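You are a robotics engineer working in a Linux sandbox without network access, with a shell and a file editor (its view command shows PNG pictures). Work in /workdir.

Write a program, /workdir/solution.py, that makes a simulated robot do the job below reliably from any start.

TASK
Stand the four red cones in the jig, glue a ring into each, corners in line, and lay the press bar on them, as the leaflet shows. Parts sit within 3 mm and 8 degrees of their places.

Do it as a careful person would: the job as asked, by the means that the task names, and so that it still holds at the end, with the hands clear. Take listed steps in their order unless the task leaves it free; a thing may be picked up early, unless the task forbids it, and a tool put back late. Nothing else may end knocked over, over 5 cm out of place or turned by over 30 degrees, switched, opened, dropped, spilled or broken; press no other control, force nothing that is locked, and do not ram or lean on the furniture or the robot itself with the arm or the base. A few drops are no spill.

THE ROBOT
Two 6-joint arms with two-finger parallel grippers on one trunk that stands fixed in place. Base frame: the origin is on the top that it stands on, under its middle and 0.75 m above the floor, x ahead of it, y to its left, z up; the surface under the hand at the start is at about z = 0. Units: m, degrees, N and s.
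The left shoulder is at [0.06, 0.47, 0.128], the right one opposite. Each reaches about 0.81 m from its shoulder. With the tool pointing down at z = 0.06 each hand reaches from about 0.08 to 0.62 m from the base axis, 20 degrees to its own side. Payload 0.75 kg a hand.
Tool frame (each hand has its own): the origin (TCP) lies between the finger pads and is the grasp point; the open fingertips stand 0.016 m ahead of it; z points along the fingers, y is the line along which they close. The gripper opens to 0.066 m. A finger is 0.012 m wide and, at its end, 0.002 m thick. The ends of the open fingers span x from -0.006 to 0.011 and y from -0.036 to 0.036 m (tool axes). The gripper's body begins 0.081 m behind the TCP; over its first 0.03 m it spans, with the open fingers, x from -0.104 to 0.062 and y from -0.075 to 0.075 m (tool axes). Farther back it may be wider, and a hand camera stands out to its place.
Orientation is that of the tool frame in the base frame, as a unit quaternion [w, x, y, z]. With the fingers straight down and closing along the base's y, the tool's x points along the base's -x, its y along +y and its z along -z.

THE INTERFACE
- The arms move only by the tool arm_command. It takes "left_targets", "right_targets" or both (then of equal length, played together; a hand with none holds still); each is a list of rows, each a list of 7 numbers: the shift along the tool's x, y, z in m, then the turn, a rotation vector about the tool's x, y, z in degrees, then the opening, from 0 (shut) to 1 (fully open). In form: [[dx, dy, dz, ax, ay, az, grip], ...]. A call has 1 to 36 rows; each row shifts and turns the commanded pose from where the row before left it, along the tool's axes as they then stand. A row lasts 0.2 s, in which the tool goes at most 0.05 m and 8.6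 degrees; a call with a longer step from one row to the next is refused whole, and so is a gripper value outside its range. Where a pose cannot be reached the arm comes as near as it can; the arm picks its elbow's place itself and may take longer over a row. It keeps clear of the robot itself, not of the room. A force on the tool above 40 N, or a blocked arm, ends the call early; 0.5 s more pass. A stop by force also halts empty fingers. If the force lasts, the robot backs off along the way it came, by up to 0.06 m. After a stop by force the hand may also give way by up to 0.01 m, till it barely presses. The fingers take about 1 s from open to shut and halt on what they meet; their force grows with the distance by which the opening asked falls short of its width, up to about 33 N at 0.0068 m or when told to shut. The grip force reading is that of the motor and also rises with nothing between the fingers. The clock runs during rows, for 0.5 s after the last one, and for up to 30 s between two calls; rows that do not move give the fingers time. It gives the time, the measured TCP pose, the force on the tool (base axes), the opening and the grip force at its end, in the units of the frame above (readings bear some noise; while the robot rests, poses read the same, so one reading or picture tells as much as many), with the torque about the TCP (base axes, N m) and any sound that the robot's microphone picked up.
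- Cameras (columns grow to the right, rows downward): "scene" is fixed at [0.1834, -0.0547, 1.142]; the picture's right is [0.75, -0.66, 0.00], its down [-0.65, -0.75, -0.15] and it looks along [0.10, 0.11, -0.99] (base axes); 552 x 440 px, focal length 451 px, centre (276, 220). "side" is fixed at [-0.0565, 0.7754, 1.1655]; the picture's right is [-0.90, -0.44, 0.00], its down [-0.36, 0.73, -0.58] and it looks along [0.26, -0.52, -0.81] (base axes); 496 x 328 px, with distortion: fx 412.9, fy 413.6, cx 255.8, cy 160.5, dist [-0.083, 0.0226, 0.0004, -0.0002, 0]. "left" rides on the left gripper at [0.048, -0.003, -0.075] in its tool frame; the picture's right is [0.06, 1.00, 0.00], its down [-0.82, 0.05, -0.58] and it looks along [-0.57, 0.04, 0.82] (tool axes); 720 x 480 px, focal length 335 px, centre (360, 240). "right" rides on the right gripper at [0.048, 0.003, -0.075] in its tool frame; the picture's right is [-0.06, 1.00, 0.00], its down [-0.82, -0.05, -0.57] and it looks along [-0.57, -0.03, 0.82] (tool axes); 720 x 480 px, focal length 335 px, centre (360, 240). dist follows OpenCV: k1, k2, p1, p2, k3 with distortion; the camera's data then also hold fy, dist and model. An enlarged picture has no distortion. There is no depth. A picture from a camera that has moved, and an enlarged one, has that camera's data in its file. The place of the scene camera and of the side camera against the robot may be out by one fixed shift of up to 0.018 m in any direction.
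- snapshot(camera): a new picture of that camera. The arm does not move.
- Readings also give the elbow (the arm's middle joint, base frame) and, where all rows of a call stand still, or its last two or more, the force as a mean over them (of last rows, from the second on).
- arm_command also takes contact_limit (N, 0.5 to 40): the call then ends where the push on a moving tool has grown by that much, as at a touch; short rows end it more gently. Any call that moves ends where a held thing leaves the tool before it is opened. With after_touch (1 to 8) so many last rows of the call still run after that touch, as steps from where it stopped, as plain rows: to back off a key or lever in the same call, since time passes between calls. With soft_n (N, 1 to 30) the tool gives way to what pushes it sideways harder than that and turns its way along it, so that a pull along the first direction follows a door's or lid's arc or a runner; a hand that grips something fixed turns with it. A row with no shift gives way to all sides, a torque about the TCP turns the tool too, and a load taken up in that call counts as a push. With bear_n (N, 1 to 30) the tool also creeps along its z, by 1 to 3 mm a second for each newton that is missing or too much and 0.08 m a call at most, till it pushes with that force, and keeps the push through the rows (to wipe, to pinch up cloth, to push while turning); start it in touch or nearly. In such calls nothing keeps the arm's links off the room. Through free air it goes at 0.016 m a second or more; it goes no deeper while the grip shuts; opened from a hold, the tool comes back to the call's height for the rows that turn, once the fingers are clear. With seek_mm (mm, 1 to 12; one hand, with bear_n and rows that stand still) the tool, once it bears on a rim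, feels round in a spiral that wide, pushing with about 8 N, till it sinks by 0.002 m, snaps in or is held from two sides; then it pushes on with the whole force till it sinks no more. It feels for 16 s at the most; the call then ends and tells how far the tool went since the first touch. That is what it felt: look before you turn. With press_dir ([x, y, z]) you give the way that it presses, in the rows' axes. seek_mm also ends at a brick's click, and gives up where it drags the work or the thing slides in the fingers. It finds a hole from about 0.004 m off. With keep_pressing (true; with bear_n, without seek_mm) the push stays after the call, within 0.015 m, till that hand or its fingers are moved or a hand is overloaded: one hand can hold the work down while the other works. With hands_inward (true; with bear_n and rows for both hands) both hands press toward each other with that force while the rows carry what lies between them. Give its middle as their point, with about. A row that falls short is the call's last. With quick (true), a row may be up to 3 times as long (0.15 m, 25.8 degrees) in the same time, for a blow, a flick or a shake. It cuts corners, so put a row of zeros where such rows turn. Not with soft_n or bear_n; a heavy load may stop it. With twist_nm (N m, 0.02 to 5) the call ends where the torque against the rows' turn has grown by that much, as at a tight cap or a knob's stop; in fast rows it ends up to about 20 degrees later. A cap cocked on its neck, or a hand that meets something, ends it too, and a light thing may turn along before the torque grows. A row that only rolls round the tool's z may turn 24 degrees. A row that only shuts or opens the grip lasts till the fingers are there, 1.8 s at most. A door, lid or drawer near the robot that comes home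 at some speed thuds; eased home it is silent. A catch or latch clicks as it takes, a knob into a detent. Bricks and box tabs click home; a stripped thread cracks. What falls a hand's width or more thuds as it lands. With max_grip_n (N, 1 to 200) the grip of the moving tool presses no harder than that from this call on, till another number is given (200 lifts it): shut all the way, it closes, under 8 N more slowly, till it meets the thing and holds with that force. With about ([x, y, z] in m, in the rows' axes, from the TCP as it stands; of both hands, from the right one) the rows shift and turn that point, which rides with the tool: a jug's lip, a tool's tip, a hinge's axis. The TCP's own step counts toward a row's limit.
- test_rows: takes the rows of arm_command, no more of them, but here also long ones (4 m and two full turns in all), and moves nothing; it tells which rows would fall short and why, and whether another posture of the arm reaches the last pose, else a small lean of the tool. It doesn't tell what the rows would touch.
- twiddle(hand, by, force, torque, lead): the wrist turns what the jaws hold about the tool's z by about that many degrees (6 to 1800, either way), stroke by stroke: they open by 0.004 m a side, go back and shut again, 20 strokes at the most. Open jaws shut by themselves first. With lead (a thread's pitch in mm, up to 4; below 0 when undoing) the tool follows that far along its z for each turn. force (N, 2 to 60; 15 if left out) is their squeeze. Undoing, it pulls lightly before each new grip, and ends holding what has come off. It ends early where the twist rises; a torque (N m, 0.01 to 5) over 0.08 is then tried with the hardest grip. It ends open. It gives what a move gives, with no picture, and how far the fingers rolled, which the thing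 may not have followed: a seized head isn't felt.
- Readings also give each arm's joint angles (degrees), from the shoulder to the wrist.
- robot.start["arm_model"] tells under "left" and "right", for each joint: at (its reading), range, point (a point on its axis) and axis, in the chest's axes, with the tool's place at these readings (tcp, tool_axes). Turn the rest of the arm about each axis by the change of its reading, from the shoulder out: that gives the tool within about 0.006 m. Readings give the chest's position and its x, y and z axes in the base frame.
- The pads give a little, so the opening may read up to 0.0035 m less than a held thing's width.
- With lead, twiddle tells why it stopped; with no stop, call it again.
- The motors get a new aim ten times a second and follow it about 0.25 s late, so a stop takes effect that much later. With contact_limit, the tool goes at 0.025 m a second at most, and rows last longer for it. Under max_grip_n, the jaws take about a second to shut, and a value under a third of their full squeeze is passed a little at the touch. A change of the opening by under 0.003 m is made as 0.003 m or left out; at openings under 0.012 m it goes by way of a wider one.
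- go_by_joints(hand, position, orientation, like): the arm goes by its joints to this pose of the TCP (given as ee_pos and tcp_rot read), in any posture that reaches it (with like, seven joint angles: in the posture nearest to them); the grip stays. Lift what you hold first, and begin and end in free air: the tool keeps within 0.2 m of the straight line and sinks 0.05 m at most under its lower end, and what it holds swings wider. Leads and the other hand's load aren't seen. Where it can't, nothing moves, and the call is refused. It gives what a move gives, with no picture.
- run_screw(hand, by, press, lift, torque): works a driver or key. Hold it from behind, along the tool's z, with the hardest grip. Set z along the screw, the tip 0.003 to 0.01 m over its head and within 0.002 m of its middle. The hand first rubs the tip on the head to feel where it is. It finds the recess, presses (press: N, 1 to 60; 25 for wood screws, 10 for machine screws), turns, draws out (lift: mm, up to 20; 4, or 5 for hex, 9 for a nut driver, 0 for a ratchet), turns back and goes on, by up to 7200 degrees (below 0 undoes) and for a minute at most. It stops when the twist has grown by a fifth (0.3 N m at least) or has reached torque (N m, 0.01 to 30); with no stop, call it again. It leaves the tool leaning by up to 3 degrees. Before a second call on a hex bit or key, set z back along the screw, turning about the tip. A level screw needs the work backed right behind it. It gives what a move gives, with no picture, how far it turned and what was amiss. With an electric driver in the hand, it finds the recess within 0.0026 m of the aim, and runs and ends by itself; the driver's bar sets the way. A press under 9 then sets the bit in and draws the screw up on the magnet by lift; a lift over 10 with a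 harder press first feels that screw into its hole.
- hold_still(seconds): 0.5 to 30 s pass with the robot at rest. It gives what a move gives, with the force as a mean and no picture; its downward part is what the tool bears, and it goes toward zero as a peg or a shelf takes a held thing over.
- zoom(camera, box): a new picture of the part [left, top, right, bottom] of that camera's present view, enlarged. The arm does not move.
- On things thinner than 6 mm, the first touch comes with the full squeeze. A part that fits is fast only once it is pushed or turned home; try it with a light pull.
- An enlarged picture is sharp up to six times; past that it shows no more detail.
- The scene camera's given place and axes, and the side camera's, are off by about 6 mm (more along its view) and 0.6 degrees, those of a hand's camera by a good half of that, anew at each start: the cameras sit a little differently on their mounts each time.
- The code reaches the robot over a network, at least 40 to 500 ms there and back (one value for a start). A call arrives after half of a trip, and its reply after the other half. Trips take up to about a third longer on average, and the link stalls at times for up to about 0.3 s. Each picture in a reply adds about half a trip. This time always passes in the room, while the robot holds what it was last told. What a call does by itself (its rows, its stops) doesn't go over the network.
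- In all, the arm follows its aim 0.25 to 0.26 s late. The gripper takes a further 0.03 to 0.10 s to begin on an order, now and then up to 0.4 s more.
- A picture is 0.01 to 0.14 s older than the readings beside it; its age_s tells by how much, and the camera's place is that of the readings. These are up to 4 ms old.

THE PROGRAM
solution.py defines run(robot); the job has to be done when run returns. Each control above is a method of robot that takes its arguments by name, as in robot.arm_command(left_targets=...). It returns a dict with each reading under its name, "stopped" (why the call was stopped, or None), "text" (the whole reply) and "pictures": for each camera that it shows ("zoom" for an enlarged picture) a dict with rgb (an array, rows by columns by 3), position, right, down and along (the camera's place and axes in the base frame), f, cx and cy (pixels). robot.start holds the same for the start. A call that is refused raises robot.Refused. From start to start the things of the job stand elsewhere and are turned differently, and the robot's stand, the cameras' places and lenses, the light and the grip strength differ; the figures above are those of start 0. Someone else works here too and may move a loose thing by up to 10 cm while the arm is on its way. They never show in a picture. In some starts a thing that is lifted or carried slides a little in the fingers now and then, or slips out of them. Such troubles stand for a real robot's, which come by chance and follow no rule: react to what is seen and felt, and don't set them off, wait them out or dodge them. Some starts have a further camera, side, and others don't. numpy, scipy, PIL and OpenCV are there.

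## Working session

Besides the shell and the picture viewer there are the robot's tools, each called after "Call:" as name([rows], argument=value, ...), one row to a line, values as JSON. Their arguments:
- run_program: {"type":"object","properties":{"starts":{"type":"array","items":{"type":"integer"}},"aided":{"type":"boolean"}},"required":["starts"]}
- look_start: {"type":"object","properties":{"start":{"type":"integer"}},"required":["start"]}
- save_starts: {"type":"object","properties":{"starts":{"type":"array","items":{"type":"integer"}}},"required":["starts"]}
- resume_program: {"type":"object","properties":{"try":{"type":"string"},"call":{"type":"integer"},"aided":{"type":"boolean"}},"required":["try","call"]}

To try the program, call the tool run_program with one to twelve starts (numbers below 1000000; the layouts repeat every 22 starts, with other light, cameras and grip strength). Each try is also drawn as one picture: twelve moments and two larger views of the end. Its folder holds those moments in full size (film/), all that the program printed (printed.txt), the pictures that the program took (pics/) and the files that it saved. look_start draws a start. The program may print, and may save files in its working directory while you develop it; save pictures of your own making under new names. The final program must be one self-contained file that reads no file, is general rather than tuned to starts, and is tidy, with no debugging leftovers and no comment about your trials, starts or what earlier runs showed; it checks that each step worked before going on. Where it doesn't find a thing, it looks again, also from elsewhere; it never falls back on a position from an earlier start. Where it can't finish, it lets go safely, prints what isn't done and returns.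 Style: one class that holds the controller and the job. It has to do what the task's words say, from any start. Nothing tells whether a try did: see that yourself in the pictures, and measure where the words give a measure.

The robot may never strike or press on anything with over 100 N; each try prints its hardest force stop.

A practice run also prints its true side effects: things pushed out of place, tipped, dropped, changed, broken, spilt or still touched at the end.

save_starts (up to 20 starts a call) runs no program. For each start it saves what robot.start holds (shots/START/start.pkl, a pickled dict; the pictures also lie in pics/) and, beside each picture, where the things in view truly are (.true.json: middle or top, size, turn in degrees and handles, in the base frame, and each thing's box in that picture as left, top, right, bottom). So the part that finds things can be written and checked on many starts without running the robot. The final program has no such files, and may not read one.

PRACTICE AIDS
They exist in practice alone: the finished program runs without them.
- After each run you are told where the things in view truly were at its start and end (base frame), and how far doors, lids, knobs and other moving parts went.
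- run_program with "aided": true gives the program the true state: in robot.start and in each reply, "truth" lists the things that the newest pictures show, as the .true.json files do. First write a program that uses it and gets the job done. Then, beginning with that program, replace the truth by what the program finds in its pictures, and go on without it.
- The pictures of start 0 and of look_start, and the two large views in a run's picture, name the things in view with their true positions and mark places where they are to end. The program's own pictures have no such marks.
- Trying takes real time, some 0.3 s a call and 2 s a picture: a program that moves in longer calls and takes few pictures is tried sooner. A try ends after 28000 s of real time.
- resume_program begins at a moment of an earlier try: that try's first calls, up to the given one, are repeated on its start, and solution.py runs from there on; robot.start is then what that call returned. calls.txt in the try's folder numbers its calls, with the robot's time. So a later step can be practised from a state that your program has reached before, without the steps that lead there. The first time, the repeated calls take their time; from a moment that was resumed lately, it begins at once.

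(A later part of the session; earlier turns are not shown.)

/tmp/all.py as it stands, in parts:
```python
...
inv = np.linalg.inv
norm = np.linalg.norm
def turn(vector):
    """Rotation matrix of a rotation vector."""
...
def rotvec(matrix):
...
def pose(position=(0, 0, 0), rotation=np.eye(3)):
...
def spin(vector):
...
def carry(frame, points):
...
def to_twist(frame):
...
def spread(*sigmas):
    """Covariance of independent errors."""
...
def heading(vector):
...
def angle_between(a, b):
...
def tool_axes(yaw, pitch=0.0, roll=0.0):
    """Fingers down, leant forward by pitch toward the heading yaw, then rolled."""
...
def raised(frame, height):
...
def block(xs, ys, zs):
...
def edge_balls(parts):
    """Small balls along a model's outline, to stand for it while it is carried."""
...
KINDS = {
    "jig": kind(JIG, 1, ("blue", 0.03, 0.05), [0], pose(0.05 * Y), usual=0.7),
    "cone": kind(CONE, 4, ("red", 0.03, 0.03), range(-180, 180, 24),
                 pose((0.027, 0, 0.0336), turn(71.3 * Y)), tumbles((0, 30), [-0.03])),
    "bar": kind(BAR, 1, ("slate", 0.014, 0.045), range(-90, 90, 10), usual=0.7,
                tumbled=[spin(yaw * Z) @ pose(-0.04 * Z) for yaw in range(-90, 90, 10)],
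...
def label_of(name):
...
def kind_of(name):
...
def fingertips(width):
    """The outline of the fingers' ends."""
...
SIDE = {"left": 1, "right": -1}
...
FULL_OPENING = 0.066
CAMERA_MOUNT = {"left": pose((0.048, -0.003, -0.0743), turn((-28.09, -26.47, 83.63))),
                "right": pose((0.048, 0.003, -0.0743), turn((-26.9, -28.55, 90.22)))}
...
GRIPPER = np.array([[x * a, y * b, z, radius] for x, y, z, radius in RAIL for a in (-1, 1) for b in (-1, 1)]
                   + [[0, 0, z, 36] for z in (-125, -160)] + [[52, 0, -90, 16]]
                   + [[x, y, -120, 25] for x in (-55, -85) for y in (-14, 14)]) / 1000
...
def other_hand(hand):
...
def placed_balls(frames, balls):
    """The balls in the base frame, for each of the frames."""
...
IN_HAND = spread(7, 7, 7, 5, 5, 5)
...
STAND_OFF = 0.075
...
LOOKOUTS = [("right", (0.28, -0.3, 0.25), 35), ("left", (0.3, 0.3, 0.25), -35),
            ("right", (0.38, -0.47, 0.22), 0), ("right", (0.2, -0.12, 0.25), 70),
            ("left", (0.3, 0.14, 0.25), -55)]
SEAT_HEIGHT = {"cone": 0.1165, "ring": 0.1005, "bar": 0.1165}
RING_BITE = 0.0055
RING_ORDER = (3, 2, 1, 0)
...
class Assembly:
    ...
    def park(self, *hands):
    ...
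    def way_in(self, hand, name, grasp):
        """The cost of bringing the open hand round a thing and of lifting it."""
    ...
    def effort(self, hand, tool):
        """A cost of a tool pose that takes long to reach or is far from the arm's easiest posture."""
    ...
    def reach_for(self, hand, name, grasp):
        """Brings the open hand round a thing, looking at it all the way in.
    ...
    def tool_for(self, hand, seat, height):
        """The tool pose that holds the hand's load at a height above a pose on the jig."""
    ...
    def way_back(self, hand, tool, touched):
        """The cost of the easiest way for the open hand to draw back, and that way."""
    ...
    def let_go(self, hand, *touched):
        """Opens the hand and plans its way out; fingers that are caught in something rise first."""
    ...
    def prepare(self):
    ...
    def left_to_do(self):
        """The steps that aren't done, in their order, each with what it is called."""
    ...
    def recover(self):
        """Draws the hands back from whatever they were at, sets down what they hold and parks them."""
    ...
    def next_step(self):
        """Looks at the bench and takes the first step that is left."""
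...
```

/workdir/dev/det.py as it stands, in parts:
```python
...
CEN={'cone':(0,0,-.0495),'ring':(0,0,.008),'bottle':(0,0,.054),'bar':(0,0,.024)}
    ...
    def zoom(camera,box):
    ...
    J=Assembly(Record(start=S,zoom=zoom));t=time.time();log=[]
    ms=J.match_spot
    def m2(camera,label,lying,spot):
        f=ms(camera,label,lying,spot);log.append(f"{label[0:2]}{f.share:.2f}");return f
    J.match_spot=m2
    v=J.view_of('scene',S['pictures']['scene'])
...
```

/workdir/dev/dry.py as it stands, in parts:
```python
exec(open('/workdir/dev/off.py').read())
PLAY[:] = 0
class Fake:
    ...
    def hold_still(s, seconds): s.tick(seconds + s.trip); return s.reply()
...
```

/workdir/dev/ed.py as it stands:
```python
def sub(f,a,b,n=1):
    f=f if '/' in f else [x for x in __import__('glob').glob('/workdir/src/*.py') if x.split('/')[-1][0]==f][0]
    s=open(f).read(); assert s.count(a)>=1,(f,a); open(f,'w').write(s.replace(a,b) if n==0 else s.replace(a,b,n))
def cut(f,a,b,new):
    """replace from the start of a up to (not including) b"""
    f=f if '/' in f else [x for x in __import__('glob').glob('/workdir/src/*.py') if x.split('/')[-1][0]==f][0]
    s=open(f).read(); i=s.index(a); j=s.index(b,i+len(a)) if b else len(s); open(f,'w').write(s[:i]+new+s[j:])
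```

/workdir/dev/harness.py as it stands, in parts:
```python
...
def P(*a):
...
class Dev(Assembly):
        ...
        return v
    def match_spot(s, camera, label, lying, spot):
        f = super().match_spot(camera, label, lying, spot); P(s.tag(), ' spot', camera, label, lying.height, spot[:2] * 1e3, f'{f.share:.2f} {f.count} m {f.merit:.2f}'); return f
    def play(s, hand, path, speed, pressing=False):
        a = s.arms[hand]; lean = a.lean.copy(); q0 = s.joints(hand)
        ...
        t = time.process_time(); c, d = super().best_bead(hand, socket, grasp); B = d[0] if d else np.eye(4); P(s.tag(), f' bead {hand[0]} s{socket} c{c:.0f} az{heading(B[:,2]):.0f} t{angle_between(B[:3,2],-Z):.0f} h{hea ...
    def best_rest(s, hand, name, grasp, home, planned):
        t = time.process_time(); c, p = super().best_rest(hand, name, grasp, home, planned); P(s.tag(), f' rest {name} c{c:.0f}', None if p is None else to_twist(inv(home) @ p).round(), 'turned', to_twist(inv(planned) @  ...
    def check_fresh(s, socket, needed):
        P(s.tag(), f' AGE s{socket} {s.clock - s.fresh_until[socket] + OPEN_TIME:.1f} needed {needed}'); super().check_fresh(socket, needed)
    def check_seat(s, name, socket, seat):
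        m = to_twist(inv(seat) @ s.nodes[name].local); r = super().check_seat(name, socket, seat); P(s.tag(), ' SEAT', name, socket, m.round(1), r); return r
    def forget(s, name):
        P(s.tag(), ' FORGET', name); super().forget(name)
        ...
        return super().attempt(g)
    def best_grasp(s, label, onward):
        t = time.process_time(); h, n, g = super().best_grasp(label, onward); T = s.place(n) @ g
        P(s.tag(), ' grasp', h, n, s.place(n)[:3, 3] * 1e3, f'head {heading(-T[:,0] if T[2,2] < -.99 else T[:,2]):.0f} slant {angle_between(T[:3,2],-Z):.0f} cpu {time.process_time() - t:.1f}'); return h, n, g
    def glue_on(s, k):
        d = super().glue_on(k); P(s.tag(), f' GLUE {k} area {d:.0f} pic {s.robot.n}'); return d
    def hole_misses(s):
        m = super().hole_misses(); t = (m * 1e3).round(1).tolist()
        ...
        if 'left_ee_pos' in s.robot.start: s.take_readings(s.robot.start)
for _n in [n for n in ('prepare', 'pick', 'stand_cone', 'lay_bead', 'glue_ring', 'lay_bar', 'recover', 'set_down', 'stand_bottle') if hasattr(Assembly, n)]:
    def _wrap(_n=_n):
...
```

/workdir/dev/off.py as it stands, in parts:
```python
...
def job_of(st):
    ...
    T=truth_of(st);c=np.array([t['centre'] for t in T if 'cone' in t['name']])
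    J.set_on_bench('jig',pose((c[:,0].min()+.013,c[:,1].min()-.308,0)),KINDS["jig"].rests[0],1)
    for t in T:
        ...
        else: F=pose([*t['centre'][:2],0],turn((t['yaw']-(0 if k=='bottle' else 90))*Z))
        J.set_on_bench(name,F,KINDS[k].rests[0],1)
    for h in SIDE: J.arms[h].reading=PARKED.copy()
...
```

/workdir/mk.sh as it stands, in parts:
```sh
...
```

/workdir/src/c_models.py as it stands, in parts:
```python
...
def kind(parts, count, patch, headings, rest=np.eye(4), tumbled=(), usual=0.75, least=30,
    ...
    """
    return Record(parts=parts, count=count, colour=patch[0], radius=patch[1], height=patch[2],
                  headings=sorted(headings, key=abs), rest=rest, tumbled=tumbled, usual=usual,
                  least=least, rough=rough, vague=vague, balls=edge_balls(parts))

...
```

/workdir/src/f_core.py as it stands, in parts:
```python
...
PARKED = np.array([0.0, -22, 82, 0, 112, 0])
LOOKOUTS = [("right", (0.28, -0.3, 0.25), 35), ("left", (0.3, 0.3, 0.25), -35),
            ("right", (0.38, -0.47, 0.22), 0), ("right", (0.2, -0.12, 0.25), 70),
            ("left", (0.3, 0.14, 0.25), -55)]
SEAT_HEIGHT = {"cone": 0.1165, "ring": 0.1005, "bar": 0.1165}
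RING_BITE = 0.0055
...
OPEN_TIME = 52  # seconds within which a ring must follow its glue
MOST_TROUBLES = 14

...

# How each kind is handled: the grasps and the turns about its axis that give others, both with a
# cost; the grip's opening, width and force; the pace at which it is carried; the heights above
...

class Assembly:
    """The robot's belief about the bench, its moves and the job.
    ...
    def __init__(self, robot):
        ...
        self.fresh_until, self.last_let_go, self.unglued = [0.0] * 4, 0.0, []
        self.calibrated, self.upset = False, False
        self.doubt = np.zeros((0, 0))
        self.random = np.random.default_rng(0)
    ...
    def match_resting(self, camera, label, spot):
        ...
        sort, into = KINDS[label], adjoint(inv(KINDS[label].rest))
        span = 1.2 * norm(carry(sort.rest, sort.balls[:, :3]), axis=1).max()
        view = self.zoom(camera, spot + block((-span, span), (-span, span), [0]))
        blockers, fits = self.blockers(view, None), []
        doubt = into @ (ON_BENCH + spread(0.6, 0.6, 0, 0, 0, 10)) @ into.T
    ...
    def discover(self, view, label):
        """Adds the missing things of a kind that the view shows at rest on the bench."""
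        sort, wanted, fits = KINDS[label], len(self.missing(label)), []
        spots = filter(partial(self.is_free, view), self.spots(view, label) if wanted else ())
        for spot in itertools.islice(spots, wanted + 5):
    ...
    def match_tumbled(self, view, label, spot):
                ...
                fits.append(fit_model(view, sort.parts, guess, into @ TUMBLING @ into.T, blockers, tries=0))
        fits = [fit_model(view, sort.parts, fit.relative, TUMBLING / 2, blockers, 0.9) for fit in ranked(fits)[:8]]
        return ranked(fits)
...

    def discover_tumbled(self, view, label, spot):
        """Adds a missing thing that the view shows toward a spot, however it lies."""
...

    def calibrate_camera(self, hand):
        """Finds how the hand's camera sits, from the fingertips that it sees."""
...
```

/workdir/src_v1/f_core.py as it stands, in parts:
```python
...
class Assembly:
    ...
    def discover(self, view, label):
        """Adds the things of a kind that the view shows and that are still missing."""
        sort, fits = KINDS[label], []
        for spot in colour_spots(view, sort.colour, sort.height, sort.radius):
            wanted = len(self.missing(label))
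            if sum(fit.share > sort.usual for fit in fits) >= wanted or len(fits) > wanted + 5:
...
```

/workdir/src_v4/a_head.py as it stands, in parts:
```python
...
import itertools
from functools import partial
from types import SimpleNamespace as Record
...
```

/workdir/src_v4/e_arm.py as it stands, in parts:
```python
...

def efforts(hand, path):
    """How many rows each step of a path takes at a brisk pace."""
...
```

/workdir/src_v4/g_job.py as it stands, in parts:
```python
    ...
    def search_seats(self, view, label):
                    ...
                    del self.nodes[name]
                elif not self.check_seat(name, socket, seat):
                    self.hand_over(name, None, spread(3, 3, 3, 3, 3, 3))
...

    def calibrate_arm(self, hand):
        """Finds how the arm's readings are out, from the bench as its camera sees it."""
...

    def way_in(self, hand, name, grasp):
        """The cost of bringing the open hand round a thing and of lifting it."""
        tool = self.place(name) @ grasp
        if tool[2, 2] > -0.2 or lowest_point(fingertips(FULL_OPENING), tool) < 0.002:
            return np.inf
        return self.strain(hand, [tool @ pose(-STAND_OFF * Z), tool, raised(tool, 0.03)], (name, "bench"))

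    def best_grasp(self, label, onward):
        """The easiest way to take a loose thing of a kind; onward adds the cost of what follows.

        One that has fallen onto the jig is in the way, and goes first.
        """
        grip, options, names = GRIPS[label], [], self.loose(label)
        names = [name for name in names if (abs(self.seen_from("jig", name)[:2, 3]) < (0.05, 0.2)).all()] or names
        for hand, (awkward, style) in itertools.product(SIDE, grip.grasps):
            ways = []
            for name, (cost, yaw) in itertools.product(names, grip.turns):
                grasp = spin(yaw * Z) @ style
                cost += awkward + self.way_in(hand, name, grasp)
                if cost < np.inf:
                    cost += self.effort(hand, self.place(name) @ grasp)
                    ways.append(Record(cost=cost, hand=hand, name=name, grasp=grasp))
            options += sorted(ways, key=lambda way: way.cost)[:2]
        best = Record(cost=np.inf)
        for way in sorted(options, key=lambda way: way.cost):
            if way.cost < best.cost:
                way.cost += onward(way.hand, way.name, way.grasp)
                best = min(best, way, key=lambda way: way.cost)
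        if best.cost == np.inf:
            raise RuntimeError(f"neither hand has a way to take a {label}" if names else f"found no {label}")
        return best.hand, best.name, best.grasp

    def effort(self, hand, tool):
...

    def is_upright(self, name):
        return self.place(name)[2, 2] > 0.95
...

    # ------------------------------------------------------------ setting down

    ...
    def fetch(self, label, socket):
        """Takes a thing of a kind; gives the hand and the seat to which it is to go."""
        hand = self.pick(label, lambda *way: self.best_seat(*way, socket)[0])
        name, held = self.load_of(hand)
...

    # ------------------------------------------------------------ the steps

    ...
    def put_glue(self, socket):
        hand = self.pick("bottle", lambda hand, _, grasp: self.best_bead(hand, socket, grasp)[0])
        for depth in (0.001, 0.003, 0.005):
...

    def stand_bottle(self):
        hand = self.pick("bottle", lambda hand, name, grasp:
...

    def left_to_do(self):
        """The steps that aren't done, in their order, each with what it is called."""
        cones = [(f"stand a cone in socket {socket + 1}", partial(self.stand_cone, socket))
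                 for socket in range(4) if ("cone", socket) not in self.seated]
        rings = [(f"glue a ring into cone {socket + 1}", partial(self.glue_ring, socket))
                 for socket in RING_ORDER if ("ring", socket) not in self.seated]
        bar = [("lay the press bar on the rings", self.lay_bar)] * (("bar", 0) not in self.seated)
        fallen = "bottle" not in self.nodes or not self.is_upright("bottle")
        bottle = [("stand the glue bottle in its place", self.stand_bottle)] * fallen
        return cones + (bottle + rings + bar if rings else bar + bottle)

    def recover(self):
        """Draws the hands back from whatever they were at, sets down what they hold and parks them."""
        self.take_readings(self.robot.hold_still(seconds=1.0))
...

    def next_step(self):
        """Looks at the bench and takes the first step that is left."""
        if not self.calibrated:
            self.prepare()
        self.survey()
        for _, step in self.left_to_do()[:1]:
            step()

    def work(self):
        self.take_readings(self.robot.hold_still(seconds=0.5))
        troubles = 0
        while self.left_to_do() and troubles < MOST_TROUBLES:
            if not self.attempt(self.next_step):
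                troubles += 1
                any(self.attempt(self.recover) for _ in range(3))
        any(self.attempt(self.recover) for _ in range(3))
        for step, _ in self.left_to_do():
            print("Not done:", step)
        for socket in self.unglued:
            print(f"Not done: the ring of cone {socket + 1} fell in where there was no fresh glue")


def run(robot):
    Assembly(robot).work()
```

View /workdir/v/a.png

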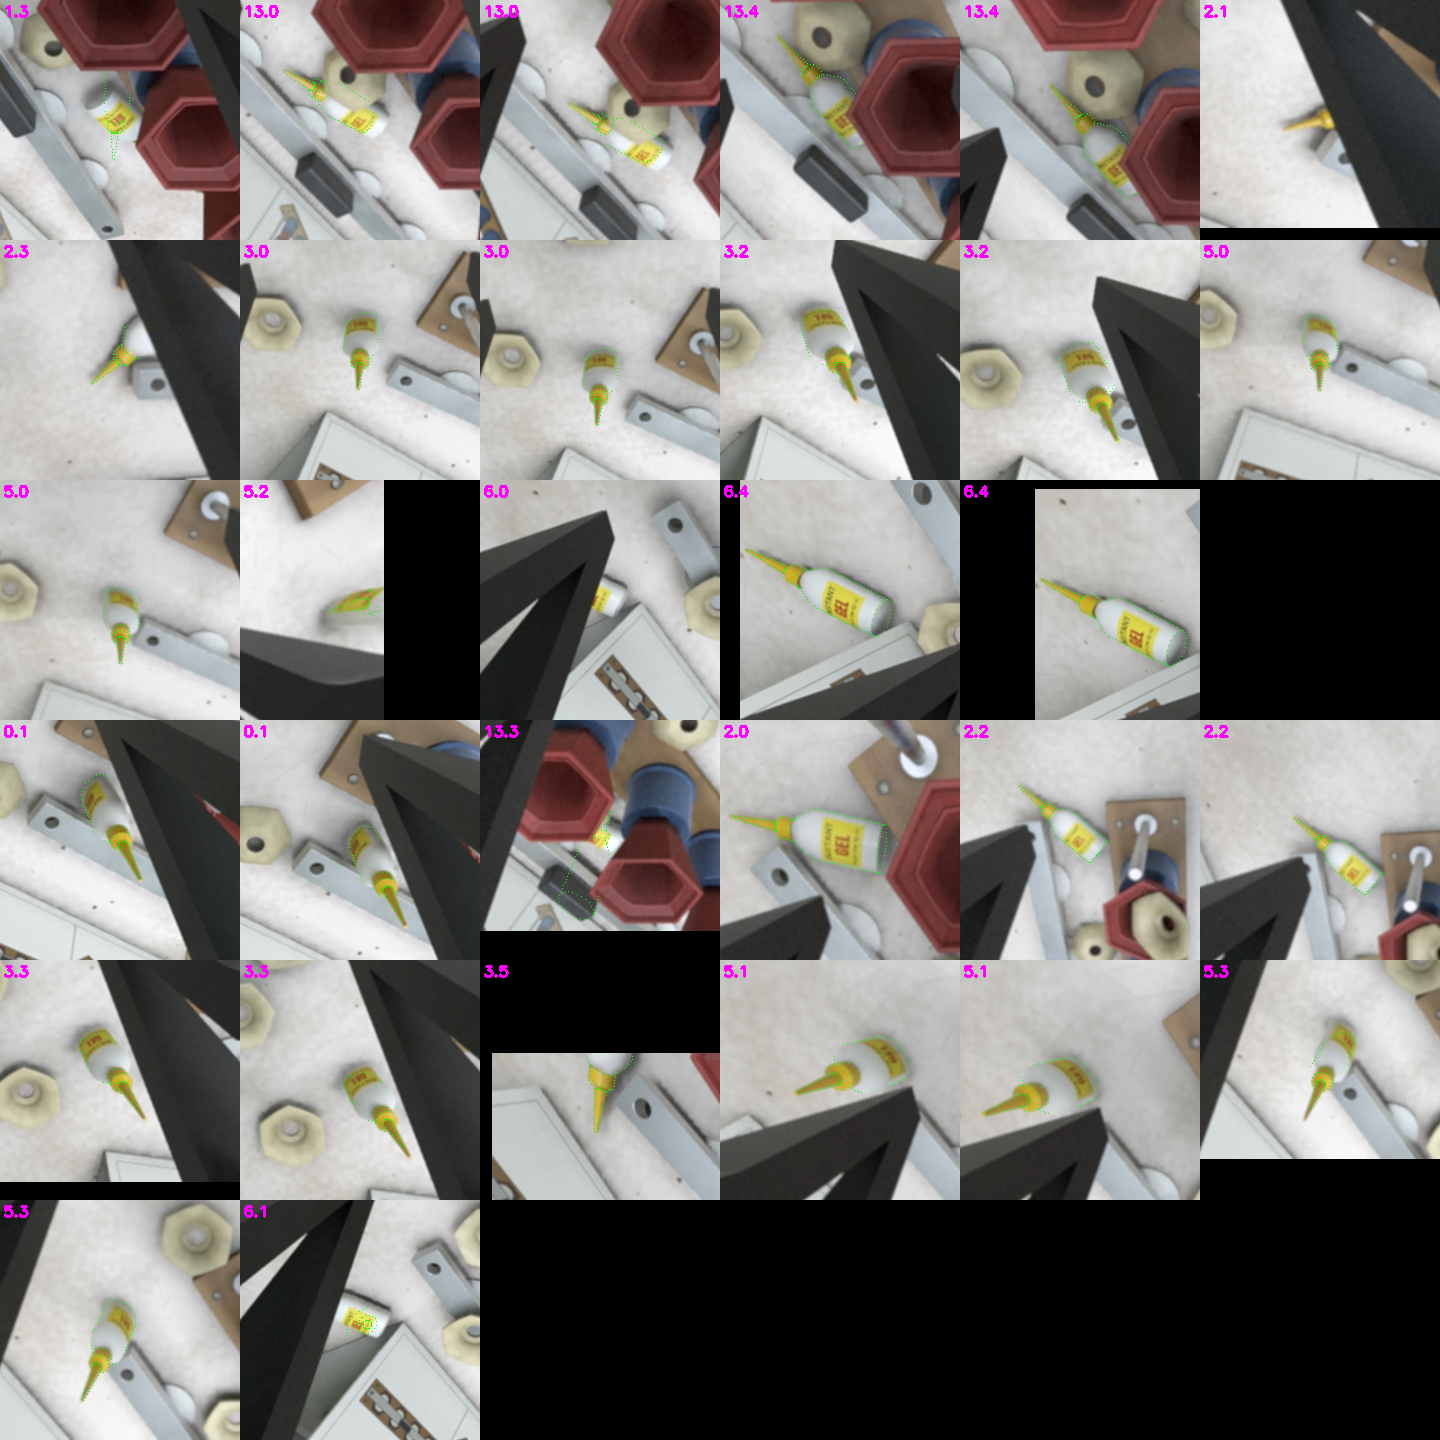

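```bash
cd /workdir && cat > /tmp/e2.py <<'EOF'
exec(open('/workdir/dev/ed.py').read())
cut('f','LOOKOUTS =','SEAT_HEIGHT =','''LOOKOUTS = np.array([(0.3, -0.3, 0), (0.3, 0.3, 0), (0.15, -0.15, 0), (0.15, 0.15, 0), (0.45, -0.1, 0),
                     (0.4, -0.52, 0), (0.4, 0.52, 0)])
''')
sub('f','MOST_TROUBLES = 14','MOST_STEPS = 36')
cut('f','# How each kind is handled','class Assembly','''def landings(label, grasp, leans):
    """The best ways, with their costs, to hold a thing over the bench in order to let it go.

    Where the hand can't hold it as it rests, it leans or hangs a little above, to right itself.
    """
    sort, ways = KINDS[label], []
    for lean in leans:
        tools = [sort.rest @ spin(yaw * Z) @ grasp @ spin(lean * Y) for yaw in range(0, 360, 60)]
        tool = min(tools, key=lambda tool: tool[2, 2].round(6))
        tool = raised(tool, -lowest_point(sort.parts, tool @ inv(grasp)))
        body, slant = placed_balls(tool, GRIPPER), angle_between(tool[:3, 2], -Z)
        drop = max(0, 0.003 - (body[:, 2] - body[:, 3]).min(), -lowest_point(fingertips(FULL_OPENING), tool))
        if slant < 82 and drop < (0.003 if label == "bottle" else 0.04):
            ways.append((40 * abs(lean) + 30000 * drop + 60 * max(0, slant - 70), raised(tool, drop) @ inv(grasp)))
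    return sorted(ways, key=lambda way: way[0])[:3]


# How each kind is handled: the grasps and the turns about its axis that give others, both with a
# cost; the grip's opening, width and force; the pace at which it is carried; the heights above
# its seat at which it arrives and is let go; the leans from which it falls back to rest.
HEXAGONAL = [(0, yaw) for yaw in range(0, 360, 60)]
GRIPS = {
    "cone": Record(grasps=[(abs(slant - 65) / 2 + roll / 6, pinch(-0.0325, 0, slant, (pad, 0.004), roll))
                           for slant in (58, 71, 85, 100) for roll, pad in ((0, -0.0045), (180, 0.0135))],
                   turns=HEXAGONAL, opening=FULL_OPENING, widths=(0.045, 0.063), force=15, pace=0.8,
                   hover=0.075, release=0.005, leans=range(-45, 46, 15)),
    "bottle": Record(grasps=[(4 * abs(68 - slant) + cost, pinch(0.043, 0, slant, (0.004, pad)))
                             for slant in (52, 60, 68, 74) for cost, pad in ((0, 0.004), (400, 0.0095))],
                     turns=[(60 * abs(np.sin(2 * yaw)) + 50 * abs(np.sin(yaw)), np.degrees(yaw))
                            for yaw in np.radians(range(0, 360, 15))],
                     opening=FULL_OPENING, widths=(0.015, 0.04), force=19, pace=1.25, leans=range(-10, 11, 5)),
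    "ring": Record(grasps=[(abs(slant - 8) / 2, ring_pinch(slant)) for slant in (-28, -15, 0, 15, 30, 42)],
                   turns=HEXAGONAL, opening=FULL_OPENING, widths=(0.052, 0.061), force=12, pace=1.1,
                   hover=0.045, release=RING_BITE + 0.0025, leans=range(-90, 91, 10)),
    "bar": Record(grasps=[(abs(slant - 15), pinch(0.037, 90, slant, (0.0045, 0.009)))
                          for slant in (0, 8, 16, 28)],
                  turns=[(0, 0), (0, 180)], opening=0.036, widths=(0.014, 0.023), force=200, pace=0.7,
                  hover=0.06, release=0.001, leans=(-8, 0, 8)),
}

# The further grasps, and what else differs, for a thing that has fallen and may lie anyhow.
AFTER_A_FALL = {
    "cone": dict(grasps=[(cost, pinch(height, 0, slant, (0.0045, 0.005)))
                         for slant in range(60, 301, 15) for cost, height in ((30, -0.042), (120, -0.06))],
                 widths=(0.025, 0.063)),
    "bottle": dict(grasps=[(cost, pinch(height, 0, slant, (0.004, 0.009))) for slant in range(-168, 181, 12)
                           for cost, height in ((20, 0.043), (100, 0.03), (250, 0.015), (250, 0.068))],
                   opening=0.05, widths=(0.009, 0.04)),
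    "ring": dict(grasps=[(cost, pinch(0.0153, 30, slant, (0.0045, 0.016 - bite))) for slant in range(-165, 181, 15)
                         for cost, bite in ((30, 0.006), (300, 0.002), (600, -0.003))
                         if bite > 0 or 45 < abs(slant) < 135]),
    "bar": dict(grasps=[(30 + abs(slant), pinch(0.037, 90, slant, (0.0045, 0.009))) for slant in (-30, -15, 45)]),
}


def stray_grip(label):
    """How to take a thing that lies amiss: in any way in which it can then be set down."""
    grip = Record(**{**vars(GRIPS[label]), **AFTER_A_FALL[label]})
    ways = [(cost, grasp, landings(label, grasp, grip.leans)) for cost, grasp in GRIPS[label].grasps + grip.grasps]
    grip.grasps = [(cost + ends[0][0], grasp) for cost, grasp, ends in ways if ends]
    return grip


''')
sub('f','''        sort, wanted, fits = KINDS[label], len(self.missing(label)), []
''','''        sort, fits = KINDS[label], []
        wanted = 0 if self.upset and sort.tumbled else len(self.missing(label))
''')
sub('f','''"""Adds the missing things of a kind that the view shows at rest on the bench."""''','''"""Adds the missing things of a kind that the view shows, unless they may have tumbled."""''')
sub('f','ranked(fits)[:8]','ranked(fits)[:12]')
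cut('f','    def discover_tumbled','    def calibrate_camera','''    def discover_tumbled(self, view, overview, label, spot):
        """Adds a missing thing that a hand's view shows toward a spot, as the overview bears out best."""
        sort, name, options = KINDS[label], self.missing(label)[0], []
        for fit in self.match_tumbled(view, label, spot):
            place = self.supported(view, label, fit)
            if place is not None and fit.share > 0.8 * sort.usual:
                check = fit_model(overview, sort.parts, inv(overview.frame) @ place, IN_HAND / 3,
                                  self.blockers(overview, None), tries=0)
                options.append((fit.merit * fit.count + check.merit * check.count, place))
        if options:
            place = max(options, key=lambda option: option[0])[1]
            if is_at_rest(label, place):
                self.set_on_bench(name, place, 6)
            else:
                self.set_node(name, None, place, IN_HAND)
            if self.observe(view, name):
                self.observe(overview, name)
            else:
                del self.nodes[name]

''')
cut('g','    def check_seat','    def calibrate_arm','''    def check_seat(self, name):
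        """Counts a part as seated if it has been seen close enough to a seat; tells whether."""
        label = label_of(name)
        for socket in range(KINDS[label].count if label in SEAT_HEIGHT else 0):
            for seat in seats_of(label, socket):
                miss = inv(seat) @ self.seen_from("jig", name)
                if norm(miss[:3, 3] / [1, 1, 2]) < 0.004 and norm(rotvec(miss)) < 7:
                    self.set_node(name, "jig", seat, spread(0.3, 0.3, 0.5, 0.4, 0.4, 0.4))
                    self.seated[label, socket] = name
                    if label == "ring" and self.last_let_go > self.fresh_until[socket] + 5:
                        self.unglued.append(socket)
                    return True
        return False

    def close_up(self, name):
        return self.zoom("scene", carry(self.place(name), kind_of(name).balls[:, :3]))

    def review(self):
        """The scene camera tells which loose things have gone from their places, and where to."""
        view = self.snapshot("scene")
        if "jig" in self.nodes:
            self.observe(view, "jig")
        for name in self.loose():
            self.add_doubt(name, 0.01 * self.nodes[name].wander)
            if not self.observe(view, name) and self.observe(self.close_up(name), name) is False:
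                self.forget(name)
        for label in KINDS:
            self.discover(view, label)

    def look_down(self, spot):
        """Takes a hand's camera above a spot, from a side that varies; gives its view."""
        column = np.array([[*spot[:2], height, 0] for height in np.arange(0.01, 0.15, 0.01)])
        top, options = column[self.room_round(column) < 0.015][-1, :3], []
        for hand, yaw, pitch in itertools.product(SIDE, range(-120, 121, 30), (-40, -25, -10, 10)):
            tool = pose(top, tool_axes(yaw, pitch)) @ pose((0.013, 0, -0.19))
            cost = self.strain(hand, [tool]) + 60 * self.random.random()
            if cost < np.inf:
                eye = Record(frame=tool @ CAMERA_MOUNT[hand], balls=np.zeros((0, 4)))
                options.append((cost + self.effort(hand, tool) - 100 * self.is_free(eye, spot), hand, tool))
        if options:
            _, hand, tool = min(options, key=lambda option: option[0])
            self.park(other_hand(hand))
            self.travel(hand, tool)
            return self.snapshot(hand)

    def search(self, label):
        """Looks from above for the missing things of a kind: where their colour shows, and then all over."""
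        last, looked = self.last_seen.get(label, LOOKOUTS[0]), []
        aims = sorted(enumerate(self.spots(self.snapshot("scene"), label)[:5]),
                      key=lambda pair: 0.05 * pair[0] + norm(pair[1] - last))
        aims = [spot for _, spot in aims] + [last * [1, 1, 0], *LOOKOUTS]
        while self.missing(label) and aims and len(looked) < 14:
            looked.append(aims.pop(0))
            overview = self.zoom("scene", looked[-1] + block(*[(-0.06 - kind_of(label).span, 0.06 + kind_of(label).span)] * 2, [0]))
            view = self.look_down(looked[-1])
            if view:
                if "jig" in self.nodes:
                    self.observe(view, "jig")
                self.discover(view, label)
                for spot in self.spots(view, label)[:3]:
                    if norm(pixel_of(view, spot) - pixel_of(view, looked[-1])) < 110:
                        if self.missing(label):
                            self.discover_tumbled(view, overview, label, spot)
                    elif norm(spot - looked, axis=1).min() > 0.06 and norm(spot - looked[-1]) < 0.25:
                        aims.insert(0, spot)
            if self.missing(label):
                self.park(*SIDE)

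    def survey(self):
        """Looks with the scene camera, then with the hands', till all is found."""
        self.review()
        if self.missing(*KINDS):
            self.park(*SIDE)
            self.review()
        for label in KINDS:
            if self.missing(label):
                self.search(label)
            if self.missing("jig"):
                raise RuntimeError("the jig isn't to be found")
        for name in self.loose():
            self.homes.setdefault(name, levelled(label_of(name), self.seen_from("jig", name)))
            self.check_seat(name)

''')
cut('g','    def way_in','    def effort','''    def way_in(self, hand, name, grasp):
        """The cost of bringing the open hand round a thing and of lifting it.

        The fingertips may rest on the bench only to get at the rim of an upturned ring.
        """
        tool, upturned = self.place(name) @ grasp, label_of(name) == "ring" and self.place(name)[2, 2] < -0.9
        if tool[2, 2] > -0.2 or lowest_point(fingertips(FULL_OPENING), tool) < (-0.005 if upturned else 0.002):
            return np.inf
        return self.strain(hand, [tool @ pose(-STAND_OFF * Z), tool, raised(tool, 0.03)], (name, "bench"))

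    def best_grasp(self, names, grip, onward):
        """The easiest way to take one of some things; onward adds the cost of what follows."""
        options, best = [], Record(cost=np.inf)
        for hand, (awkward, style) in itertools.product(SIDE, grip.grasps):
            ways = []
            for name, (cost, yaw) in itertools.product(names, grip.turns):
                grasp = spin(yaw * Z) @ style
                cost += awkward + self.way_in(hand, name, grasp)
                if cost < np.inf:
                    cost += self.effort(hand, self.place(name) @ grasp)
                    ways.append(Record(cost=cost, hand=hand, name=name, grasp=grasp))
            options += sorted(ways, key=lambda way: way.cost)[:2]
        for way in sorted(options, key=lambda way: way.cost):
            if way.cost < best.cost:
                way.cost += onward(way.hand, way.name, way.grasp)
                best = min(best, way, key=lambda way: way.cost)
        if best.cost == np.inf:
            self.away.add(names[0])
            raise RuntimeError(f"neither hand has a way to take the {names[0]}")
        return best.hand, best.name, best.grasp

''')
cut('g','    def is_upright','    # ------------------------------------------------------------ setting down','''    def astray(self, label=None):
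        """The loose things that have to be put back, since they lie amiss or out of the hands' way."""
        return [name for name in self.loose(label)
                if name in self.away or not is_at_rest(label_of(name), self.place(name))]

    def pick(self, label, grip, among, onward):
        """Grips one among the things of a kind and lifts it clear; gives the hand."""
        for hand in SIDE:
            self.set_grip(hand, grip.opening)
        for _ in range(5):
            if not among(label):
                raise RuntimeError(f"found no {label} to take")
            hand, name, grasp = self.best_grasp(among(label), grip, onward)
            self.park(other_hand(hand))
            if self.reach_for(hand, name, grasp):
                break
        else:
            raise RuntimeError(f"the {name} doesn't stay in one place")
        arm = self.arms[hand]
        if name not in self.astray():
            self.homes[name] = levelled(label, self.seen_from("jig", name))
        self.set_grip(hand, 0, max_grip_n=grip.force)
        if not grip.widths[0] < arm.width < grip.widths[1]:
            self.forget(name)
            raise RuntimeError(f"the fingers missed the {name}")
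        arm.load, arm.grasp = name, self.seen_from(name, hand)
        self.away.add(name)
        self.hand_over(name, hand, spread(2, 2, 2, 1.5, 1.5, 1.5))
        tools = [raised(self.place(hand), height) for height in np.arange(0.02, 0.13, 0.015)]
        clear = (tool for tool in tools if self.strain(hand, [tool], load=self.load_of(hand)) < np.inf)
        self.glide(hand, raised(next(clear, tools[0]), 0.01), speed=0.7)
        if not self.sees(hand, name):
            raise RuntimeError(f"the {name} doesn't show in the hand")
        return hand

''')
sub('g','hand = self.pick(label, lambda *way','hand = self.pick(label, GRIPS[label], self.loose, lambda *way')
sub('g','self.check_seat(name, socket, seat)','self.check_seat(name)')
cut('g','    def best_rest','    # ------------------------------------------------------------ the steps','''    def best_rest(self, hand, name, grasp):
        """The cost of the easiest way to set a thing down at or near its home, and its pose then.

        The hand returns to where it took the thing, however that has since been seen to sit in it.
        """
        label, arm, best = label_of(name), self.arms[hand], (np.inf, None)
        home = self.place("jig") @ self.homes[name] @ (arm.grasp if arm.load else grasp) @ inv(grasp)
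        home, ways = levelled(label, home) @ inv(KINDS[label].rest), landings(label, grasp, GRIPS[label].leans)
        shifts = [(0, 0), *itertools.product((0.025, 0.05, 0.1, 0.15, 0.25), range(0, 360, 45))]
        options = [(cost - ways[0][0] + 20000 * reach + 10 * min(abs(yaw), 60), reach, bearing, yaw, landing)
                   for (cost, landing), (reach, bearing) in itertools.product(ways, shifts)
                   for yaw in range(-180, 180, 30 if reach > 0.05 else 15)]
        for cost, reach, bearing, yaw, landing in sorted(options, key=lambda option: option[0]):
            if cost < best[0]:
                place = home @ pose(reach * turn(bearing * Z)[:, 0], turn(yaw * Z)) @ landing
                cost += self.strain(hand, [raised(place, height) @ grasp for height in (0.03, 0)],
                                    ["bench"], (name, inv(grasp)))
                if cost < best[0]:
                    cost += self.way_back(hand, place @ grasp, (name, "bench"))[0] / 4
                    best = min(best, (cost, inv(self.place("jig")) @ place), key=lambda option: option[0])
        return best

    def carry_home(self, hand):
        """Takes the load to above the place where it is to be set down; gives that place."""
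        name = self.arms[hand].load
        for step in range(3):
            cost, place = self.best_rest(hand, name, inv(self.load_of(hand)[1]))
            if cost == np.inf:
                raise RuntimeError(f"there is no room to set the {name} down")
            if not step or self.miss(hand, self.tool_for(hand, place, 0.03)) > 30:
                self.travel(hand, self.tool_for(hand, place, 0.03))
                self.sees(hand, name, "jig")
            else:
                break
        return place

    def set_down(self, hand, place):
        """Lowers the load to a place and lets it go. If it lands askew, it has to be found anew."""
        name = self.arms[hand].load
        self.settle(hand, self.tool_for(hand, place, -0.001), 4, tries=2)
        self.set_on_bench(name, self.place(name), 4)
        self.let_go(hand, name, "bench")
        if name != "bottle" or norm((place - self.homes[name])[:2, 3]) < 0.04:
            self.away.discard(name)
        if angle_between(place[:3, 2], self.seen_from("jig", name)[:3, 2]) > 14:
            self.forget(name)
            self.upset = True

''')
sub('g','hand = self.pick("bottle", lambda hand, _, grasp: self.best_bead(hand, socket, grasp)[0])','''hand = self.pick("bottle", GRIPS["bottle"], self.loose,
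                         lambda hand, _, grasp: self.best_bead(hand, socket, grasp)[0])''')
cut('g','    def stand_bottle','    def hole_misses','''    def put_back(self, label):
        """Takes up a thing that has gone astray and sets it down where, and as, it lay before."""
        hand = self.pick(label, stray_grip(label), self.astray, lambda *way: self.best_rest(*way)[0])
        self.set_down(hand, self.carry_home(hand))
        self.park(hand)

''')
cut('g','    def left_to_do','    def recover','''    def left_to_do(self):
        """The steps of the task that aren't done, in their order, each with what it is called."""
        cones = [(f"stand a cone in socket {socket + 1}", partial(self.stand_cone, socket))
                 for socket in range(4) if ("cone", socket) not in self.seated]
        rings = [(f"glue a ring into cone {socket + 1}", partial(self.glue_ring, socket))
                 for socket in RING_ORDER if ("ring", socket) not in self.seated]
        return cones + rings + [("lay the press bar on the rings", self.lay_bar)] * (("bar", 0) not in self.seated)

    def chores(self):
        return [(f"put the {name} back", partial(self.put_back, label_of(name)))
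                for name in self.astray() + self.missing("bottle")]

''')
cut('g','    def next_step','        for socket in self.unglued','''    def next_step(self):
        """Looks at the bench and takes a step: first a chore, unless that has been tried in vain."""
        if any(arm.load for arm in self.arms.values()):
            self.recover()
        if not self.calibrated:
            self.prepare()
        self.survey()
        chores, steps = self.chores(), self.left_to_do()[:1]
        self.upset = bool(chores)
        if chores or steps:
            text, step = min(chores + steps, key=lambda entry: self.tries[entry[0]] - 2 * (entry in chores))
            self.tries[text] += 1
            step()
            if (text, step) in steps:
                self.tries.clear()

    def work(self):
        self.take_readings(self.robot.hold_still(seconds=0.5))
        for _ in range(MOST_STEPS):
            if (self.left_to_do() or self.chores()) and not self.attempt(self.next_step):
                self.upset = True
                any(self.attempt(self.recover) for _ in range(3))
        any(self.attempt(self.recover) for _ in range(3))
        for text, _ in self.left_to_do() + self.chores():
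            print("Not done:", text)
''')
sub('f',"        self.calibrated, self.upset = False, False\n","        self.calibrated, self.upset, self.tries = False, False, Counter()\n")
sub('a',"from functools","from collections import Counter\nfrom functools")
sub('g',"self.zoom(\"scene\", looked[-1] + block(*[(-0.06 - kind_of(label).span, 0.06 + kind_of(label).span)] * 2, [0]))","self.look_closely(\"scene\", looked[-1], KINDS[label].span + 0.03)")
sub('c',"""    return Record(parts=parts, count=count, colour=patch[0], radius=patch[1], height=patch[2],
                  headings=sorted(headings, key=abs), rest=rest, tumbled=tumbled, usual=usual,
                  least=least, rough=rough, vague=vague, balls=edge_balls(parts))""","""    balls = edge_balls(parts)
    return Record(parts=parts, count=count, colour=patch[0], radius=patch[1], height=patch[2],
                  headings=sorted(headings, key=abs), rest=rest, tumbled=tumbled, usual=usual,
                  least=least, rough=rough, vague=vague, balls=balls,
                  span=1.2 * norm(carry(rest, balls[:, :3]), axis=1).max())""")
sub('f',"""        span = 1.2 * norm(carry(sort.rest, sort.balls[:, :3]), axis=1).max()
        view = self.zoom(camera, spot + block((-span, span), (-span, span), [0]))
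""","""        view = self.look_closely(camera, spot, sort.span)
""")
# development helpers
sub('/workdir/dev/off.py',',KINDS["jig"].rests[0],1)',',1)'); sub('/workdir/dev/off.py',',KINDS[k].rests[0],1)',',1); J.homes[name]=J.seen_from("jig",name)')
sub('/workdir/dev/det.py',"ms=J.match_spot","ms=J.match_resting"); sub('/workdir/dev/det.py',"label,lying,spot","label,spot",0); sub('/workdir/dev/det.py',"J.match_spot=m2","J.match_resting=m2")
H='/workdir/dev/harness.py'
cut(H,'    def match_spot','    def play','''    def match_resting(s, camera, label, spot):
        f = super().match_resting(camera, label, spot); P(s.tag(), ' spot', camera, label, spot[:2] * 1e3, f'{f.share:.2f} {f.count} m {f.merit:.2f}'); return f
    def match_tumbled(s, view, label, spot):
        t = time.process_time(); fs = super().match_tumbled(view, label, spot)
        P(s.tag(), ' TUMBLE', label, spot[:2] * 1e3, [f'{f.share:.2f}/{f.count}/{f.merit:.2f}/t{angle_between((view.frame @ f.relative)[:3, 2], Z):.0f}' for f in fs[:4]], f'cpu {time.process_time() - t:.1f}'); return fs
    def discover_tumbled(s, view, overview, label, spot):
        name = s.missing(label)[0]; super().discover_tumbled(view, overview, label, spot)
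        if name in s.nodes: F = s.place(name); P(s.tag(), ' FOUND', name, carry(F, CEN[label]) * 1e3, 'on jig', carry(s.seen_from('jig', name), CEN[label]) * 1e3, f'tilt {angle_between(F[:3, 2], Z):.0f} head {heading(F[:, 2]):.0f} rest', is_at_rest(label, F))
    def look_down(s, spot):
        P(s.tag(), ' LOOK', spot * 1e3); return super().look_down(spot)
''')
cut(H,'    def best_rest','    def check_fresh','''    def best_rest(s, hand, name, grasp):
        t = time.process_time(); c, p = super().best_rest(hand, name, grasp); P(s.tag(), f' rest {hand} {name} c{c:.0f}', None if p is None else to_twist(inv(s.homes[name]) @ p).round(), f'cpu {time.process_time() - t:.1f}'); return c, p
''')
cut(H,'    def check_seat','    def forget','''    def check_seat(s, name):
        F = s.seen_from('jig', name); k = label_of(name); r = super().check_seat(name)
        if k in SEAT_HEIGHT and F[2, 3] > .08: P(s.tag(), ' SEAT', name, min((to_twist(inv(seat) @ F) for j in range(4) for seat in seats_of(k, j)), key=norm).round(1), r)
        return r
''')
sub(H,'def best_grasp(s, label, onward)','def best_grasp(s, names, grip, onward)'); sub(H,'super().best_grasp(label, onward)','super().best_grasp(names, grip, onward)')
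sub(H,"slant {angle_between(T[:3,2],-Z):.0f} cpu","slant {angle_between(T[:3,2],-Z):.0f} on thing {angle_between(g[:3,2],-Z):.0f} at {g[2,3]*1e3:.0f} tips {lowest_point(fingertips(.066), T)*1e3:.0f} cpu")
sub(H,"'stand_bottle'","'put_back', 'search'")
EOF
python3 /tmp/e2.py && ./mk.sh && export OMP_NUM_THREADS=1 && (python3 dev/det.py $(seq 0 19) > /tmp/d0.txt 2>&1 & python3 dev/det.py $(seq 20 39) > /tmp/d1.txt 2>&1; wait; cat /tmp/d0.txt /tmp/d1.txt | cut -c1-190)
```

```text
0 9 5.3s [  0.09 282.53 -29.03] 3/-0 5/-0 4/0 1/-0 1/0 2/-1 2/7 1/-70 | ji0.46 ji0.52 ji0.55 ji0.84 co0.59 co0.66 co0.66 co0.61 ba0.96 ri0.65 ri0.75 ri0.54 ri0.72 ri0.11 ri0.21 ri0.10 ri0.07
1 7 4.8s [ -0.09 274.83 -82.5 ] 5/-0 8/0 9/-5 10/5 10/2 7/-80 | ji0.62 ji0.63 ji0.62 ji0.91 co0.51 co0.57 co0.63 co0.52 ba0.78 ri0.47 ri0.64 ri0.61 ri0.62 ri0.06 ri0.12 ri0.09 ri0.07 bo0.71
2 7 4.8s [  0.03 286.36 -19.09] 13/1 11/0 12/4 12/3 11/1 11/0 | ji0.43 ji0.58 ji0.55 ji0.90 co0.54 co0.61 co0.59 co0.55 ba0.87 ri0.69 ri0.69 ri0.65 ri0.68 ri0.14 ri0.00 ri0.13 bo0.50 bo0.48
3 6 4.0s [ -0.16 283.92 -17.5 ] 11/-0 13/0 13/-2 13/1 13/-2 | ji0.45 ji0.59 ji0.60 ji0.89 co0.55 co0.56 co0.54 ba0.84 ri0.72 ri0.71 ri0.72 ri0.71 ri0.57 ri0.07 ri0.09 ri0.08 bo0.45
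4 6 4.5s [ -0.54 293.12 -23.96] 12/-1 11/0 9/-1 13/-1 10/10 | ji0.46 ji0.62 ji0.90 co0.50 co0.55 co0.53 co0.58 ba0.83 ri0.70 ri0.72 ri0.65 ri0.78 ri0.00 ri0.13 ri0.06 ri0.07 bo0.40 bo0.40
5 7 4.4s [ -0.23 287.46 -14.07] 20/-0 17/-1 17/-2 17/2 16/13 18/2 | ji0.46 ji0.60 ji0.62 ji0.92 co0.58 co0.50 co0.66 co0.56 ba0.87 ri0.60 ri0.81 ri0.75 ri0.66 ri0.37 ri0.07 ri0.14 ri0.11 bo0
6 6 4.1s [ -0.09 294.02 -77.26] 12/-0 13/-2 12/1 13/1 12/-5 | ji0.48 ji0.59 ji0.61 ji0.93 co0.59 co0.48 co0.58 co0.45 ba0.85 ri0.70 ri0.62 ri0.66 ri0.64 ri0.13 bo0.41 bo0.44
7 6 2.3s [  0.12 212.39 -29.55] 21/-0 19/-1 19/1 20/-1 19/-3 | ji0.46 ji0.59 ji0.62 ji0.89 co0.51 ba0.86 ri0.65 ri0.69 ri0.68 ri0.75 ri0.06 ri0.29 ri0.38 bo0.41 bo0.47
8 5 3.8s [ -0.82 291.37 -21.11] 14/-1 14/-3 6/-1 14/5 | ji0.50 ji0.42 ji0.80 co0.47 co0.52 co0.43 co0.52 ba0.74 ri0.69 ri0.59 ri0.72 ri0.77 ri0.00 ri0.10 ri0.05 ri0.13 bo0.39
9 10 3.1s [  0.01 261.27 -48.15] 49/1 52/0 46/0 45/-0 44/2 43/-1 43/-7 41/2 42/-16 | ji0.44 ji0.58 ji0.92 co0.75 co0.60 co0.78 co0.61 ba0.85 ri0.66 ri0.78 ri0.64 ri0.79 ri0.10 ri0.09 ri0.17 
10 6 3.6s [  0.03 289.31 -18.62] 15/-0 13/-1 12/8 13/-0 14/2 | ji0.42 ji0.62 ji0.91 co0.53 co0.56 co0.57 co0.44 ba0.81 ri0.63 ri0.79 ri0.68 ri0.68 ri0.11 ri0.05 bo0.43 bo0.47
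11 6 4.9s [ -0.06 289.96 -42.46] 17/0 13/0 16/-0 16/-2 14/-7 | ji0.57 ji0.44 ji0.58 ji0.89 co0.55 co0.59 co0.65 co0.53 co0.22 ba0.95 ri0.71 ri0.59 ri0.71 ri0.61 bo0.48
12 7 3.5s [ -0.06 237.27 -95.78] 18/-0 17/-1 17/-0 18/1 16/-2 18/-78 | ji0.58 ji0.57 ji0.58 ji0.91 co0.51 co0.62 co0.68 co0.53 ba0.85 ri0.68 ri0.71 ri0.09 ri0.15 bo0.61 bo0.48
13 6 3.3s [  0.56 282.82 -66.82] 15/1 13/2 13/-1 12/2 12/-1 | ji0.49 ji0.63 ji0.92 co0.56 co0.55 co0.58 ba0.84 ri0.83 ri0.66 ri0.76 ri0.65 ri0.12 ri0.20 ri0.05 ri0.10 bo0.48
14 2 2.4s [ -0.13 237.52  18.95] 5/-0 | ji0.45 ji0.58 ji0.05 ji0.09 co0.46 co0.41 co0.58 ba0.77
15 10 3.5s [  0.35 225.    23.21] 8/0 7/-0 6/-0 8/-0 7/-0 7/0 6/-1 6/-9 5/23 | ji0.44 ji0.53 ji0.85 co0.62 co0.70 co0.65 co0.51 ba0.99 ri0.66 ri0.74 ri0.68 ri0.77 ri0.24 ri0.37 ri0.10 bo0.56
16 7 3.7s [  0.35 281.47 -24.45] 6/1 4/-3 2/-1 4/4 3/-7 4/82 | ji0.55 ji0.47 ji0.51 ji0.88 co0.42 co0.40 co0.57 co0.47 ba0.77 ri0.69 ri0.65 ri0.80 ri0.63 ri0.29 bo0.56 bo0.50
17 6 11.9s [ -0.08 279.52 -26.81] 4/-1 4/-4 5/-1 4/-1 4/2 | ji0.62 ji0.93 co0.56 co0.55 co0.53 co0.60 ba0.11 ba0.19 ba0.18 ba0.16 ba0.08 ba0.14 ri0.76 ri0.70 ri0.76 ri0.82 ri0.13 ri0.06 bo0.
18 5 3.6s [ -0.88 177.89  22.1 ] 15/1 10/-1 7/3 10/9 | ji0.58 ji0.44 ji0.64 ji0.14 ji0.12 co0.51 co0.58 co0.47 ba0.78 ri0.62 ri0.74 ri0.56 ri0.76 ri0.05 bo0.53 bo0.49
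19 10 3.7s [ -0.03 270.48 -31.39] 8/-0 8/-0 8/0 12/-0 14/1 13/-16 13/9 12/-5 12/-31 | ji0.46 ji0.49 ji0.61 ji0.85 co0.60 co0.62 co0.69 co0.62 ba0.95 ri0.70 ri0.65 ri0.65 ri0.63 ri0.08 ri0.06
20 4 5.8s [  0.04 283.13 -31.08] 4/-0 3/1 3/3 | ji0.41 ji0.53 ji0.52 ji0.72 co0.59 co0.59 co0.60 co0.53 ba0.65 ba0.60 ba0.87 ri0.58 ri0.68 ri0.61 ri0.52 ri0.00 ri0.33 ri0.10 ri0.25 ri0.08 bo
21 6 5.0s [ -0.19 291.2  -87.86] 13/-0 12/-0 12/1 12/8 11/-2 | ji0.48 ji0.61 ji0.90 co0.58 co0.57 co0.56 co0.57 ba0.86 ri0.72 ri0.72 ri0.65 ri0.70 ri0.09 ri0.03 ri0.07 ri0.18 bo0.47 bo0.45
Traceback (most recent call last):
  File "/workdir/dev/det.py", line 28, in <module>
    print(st,len(J.things()),f'{time.time()-t:.1f}s',to_twist(J.place('jig'))[2:5],' '.join(out),'|',' '.join(log))
                                                              ~~~~~~~^^^^^^^
  File "/tmp/all.py", line 899, in place
    node = self.nodes[name]
           ~~~~~~~~~~^^^^^^
KeyError: 'jig'
```

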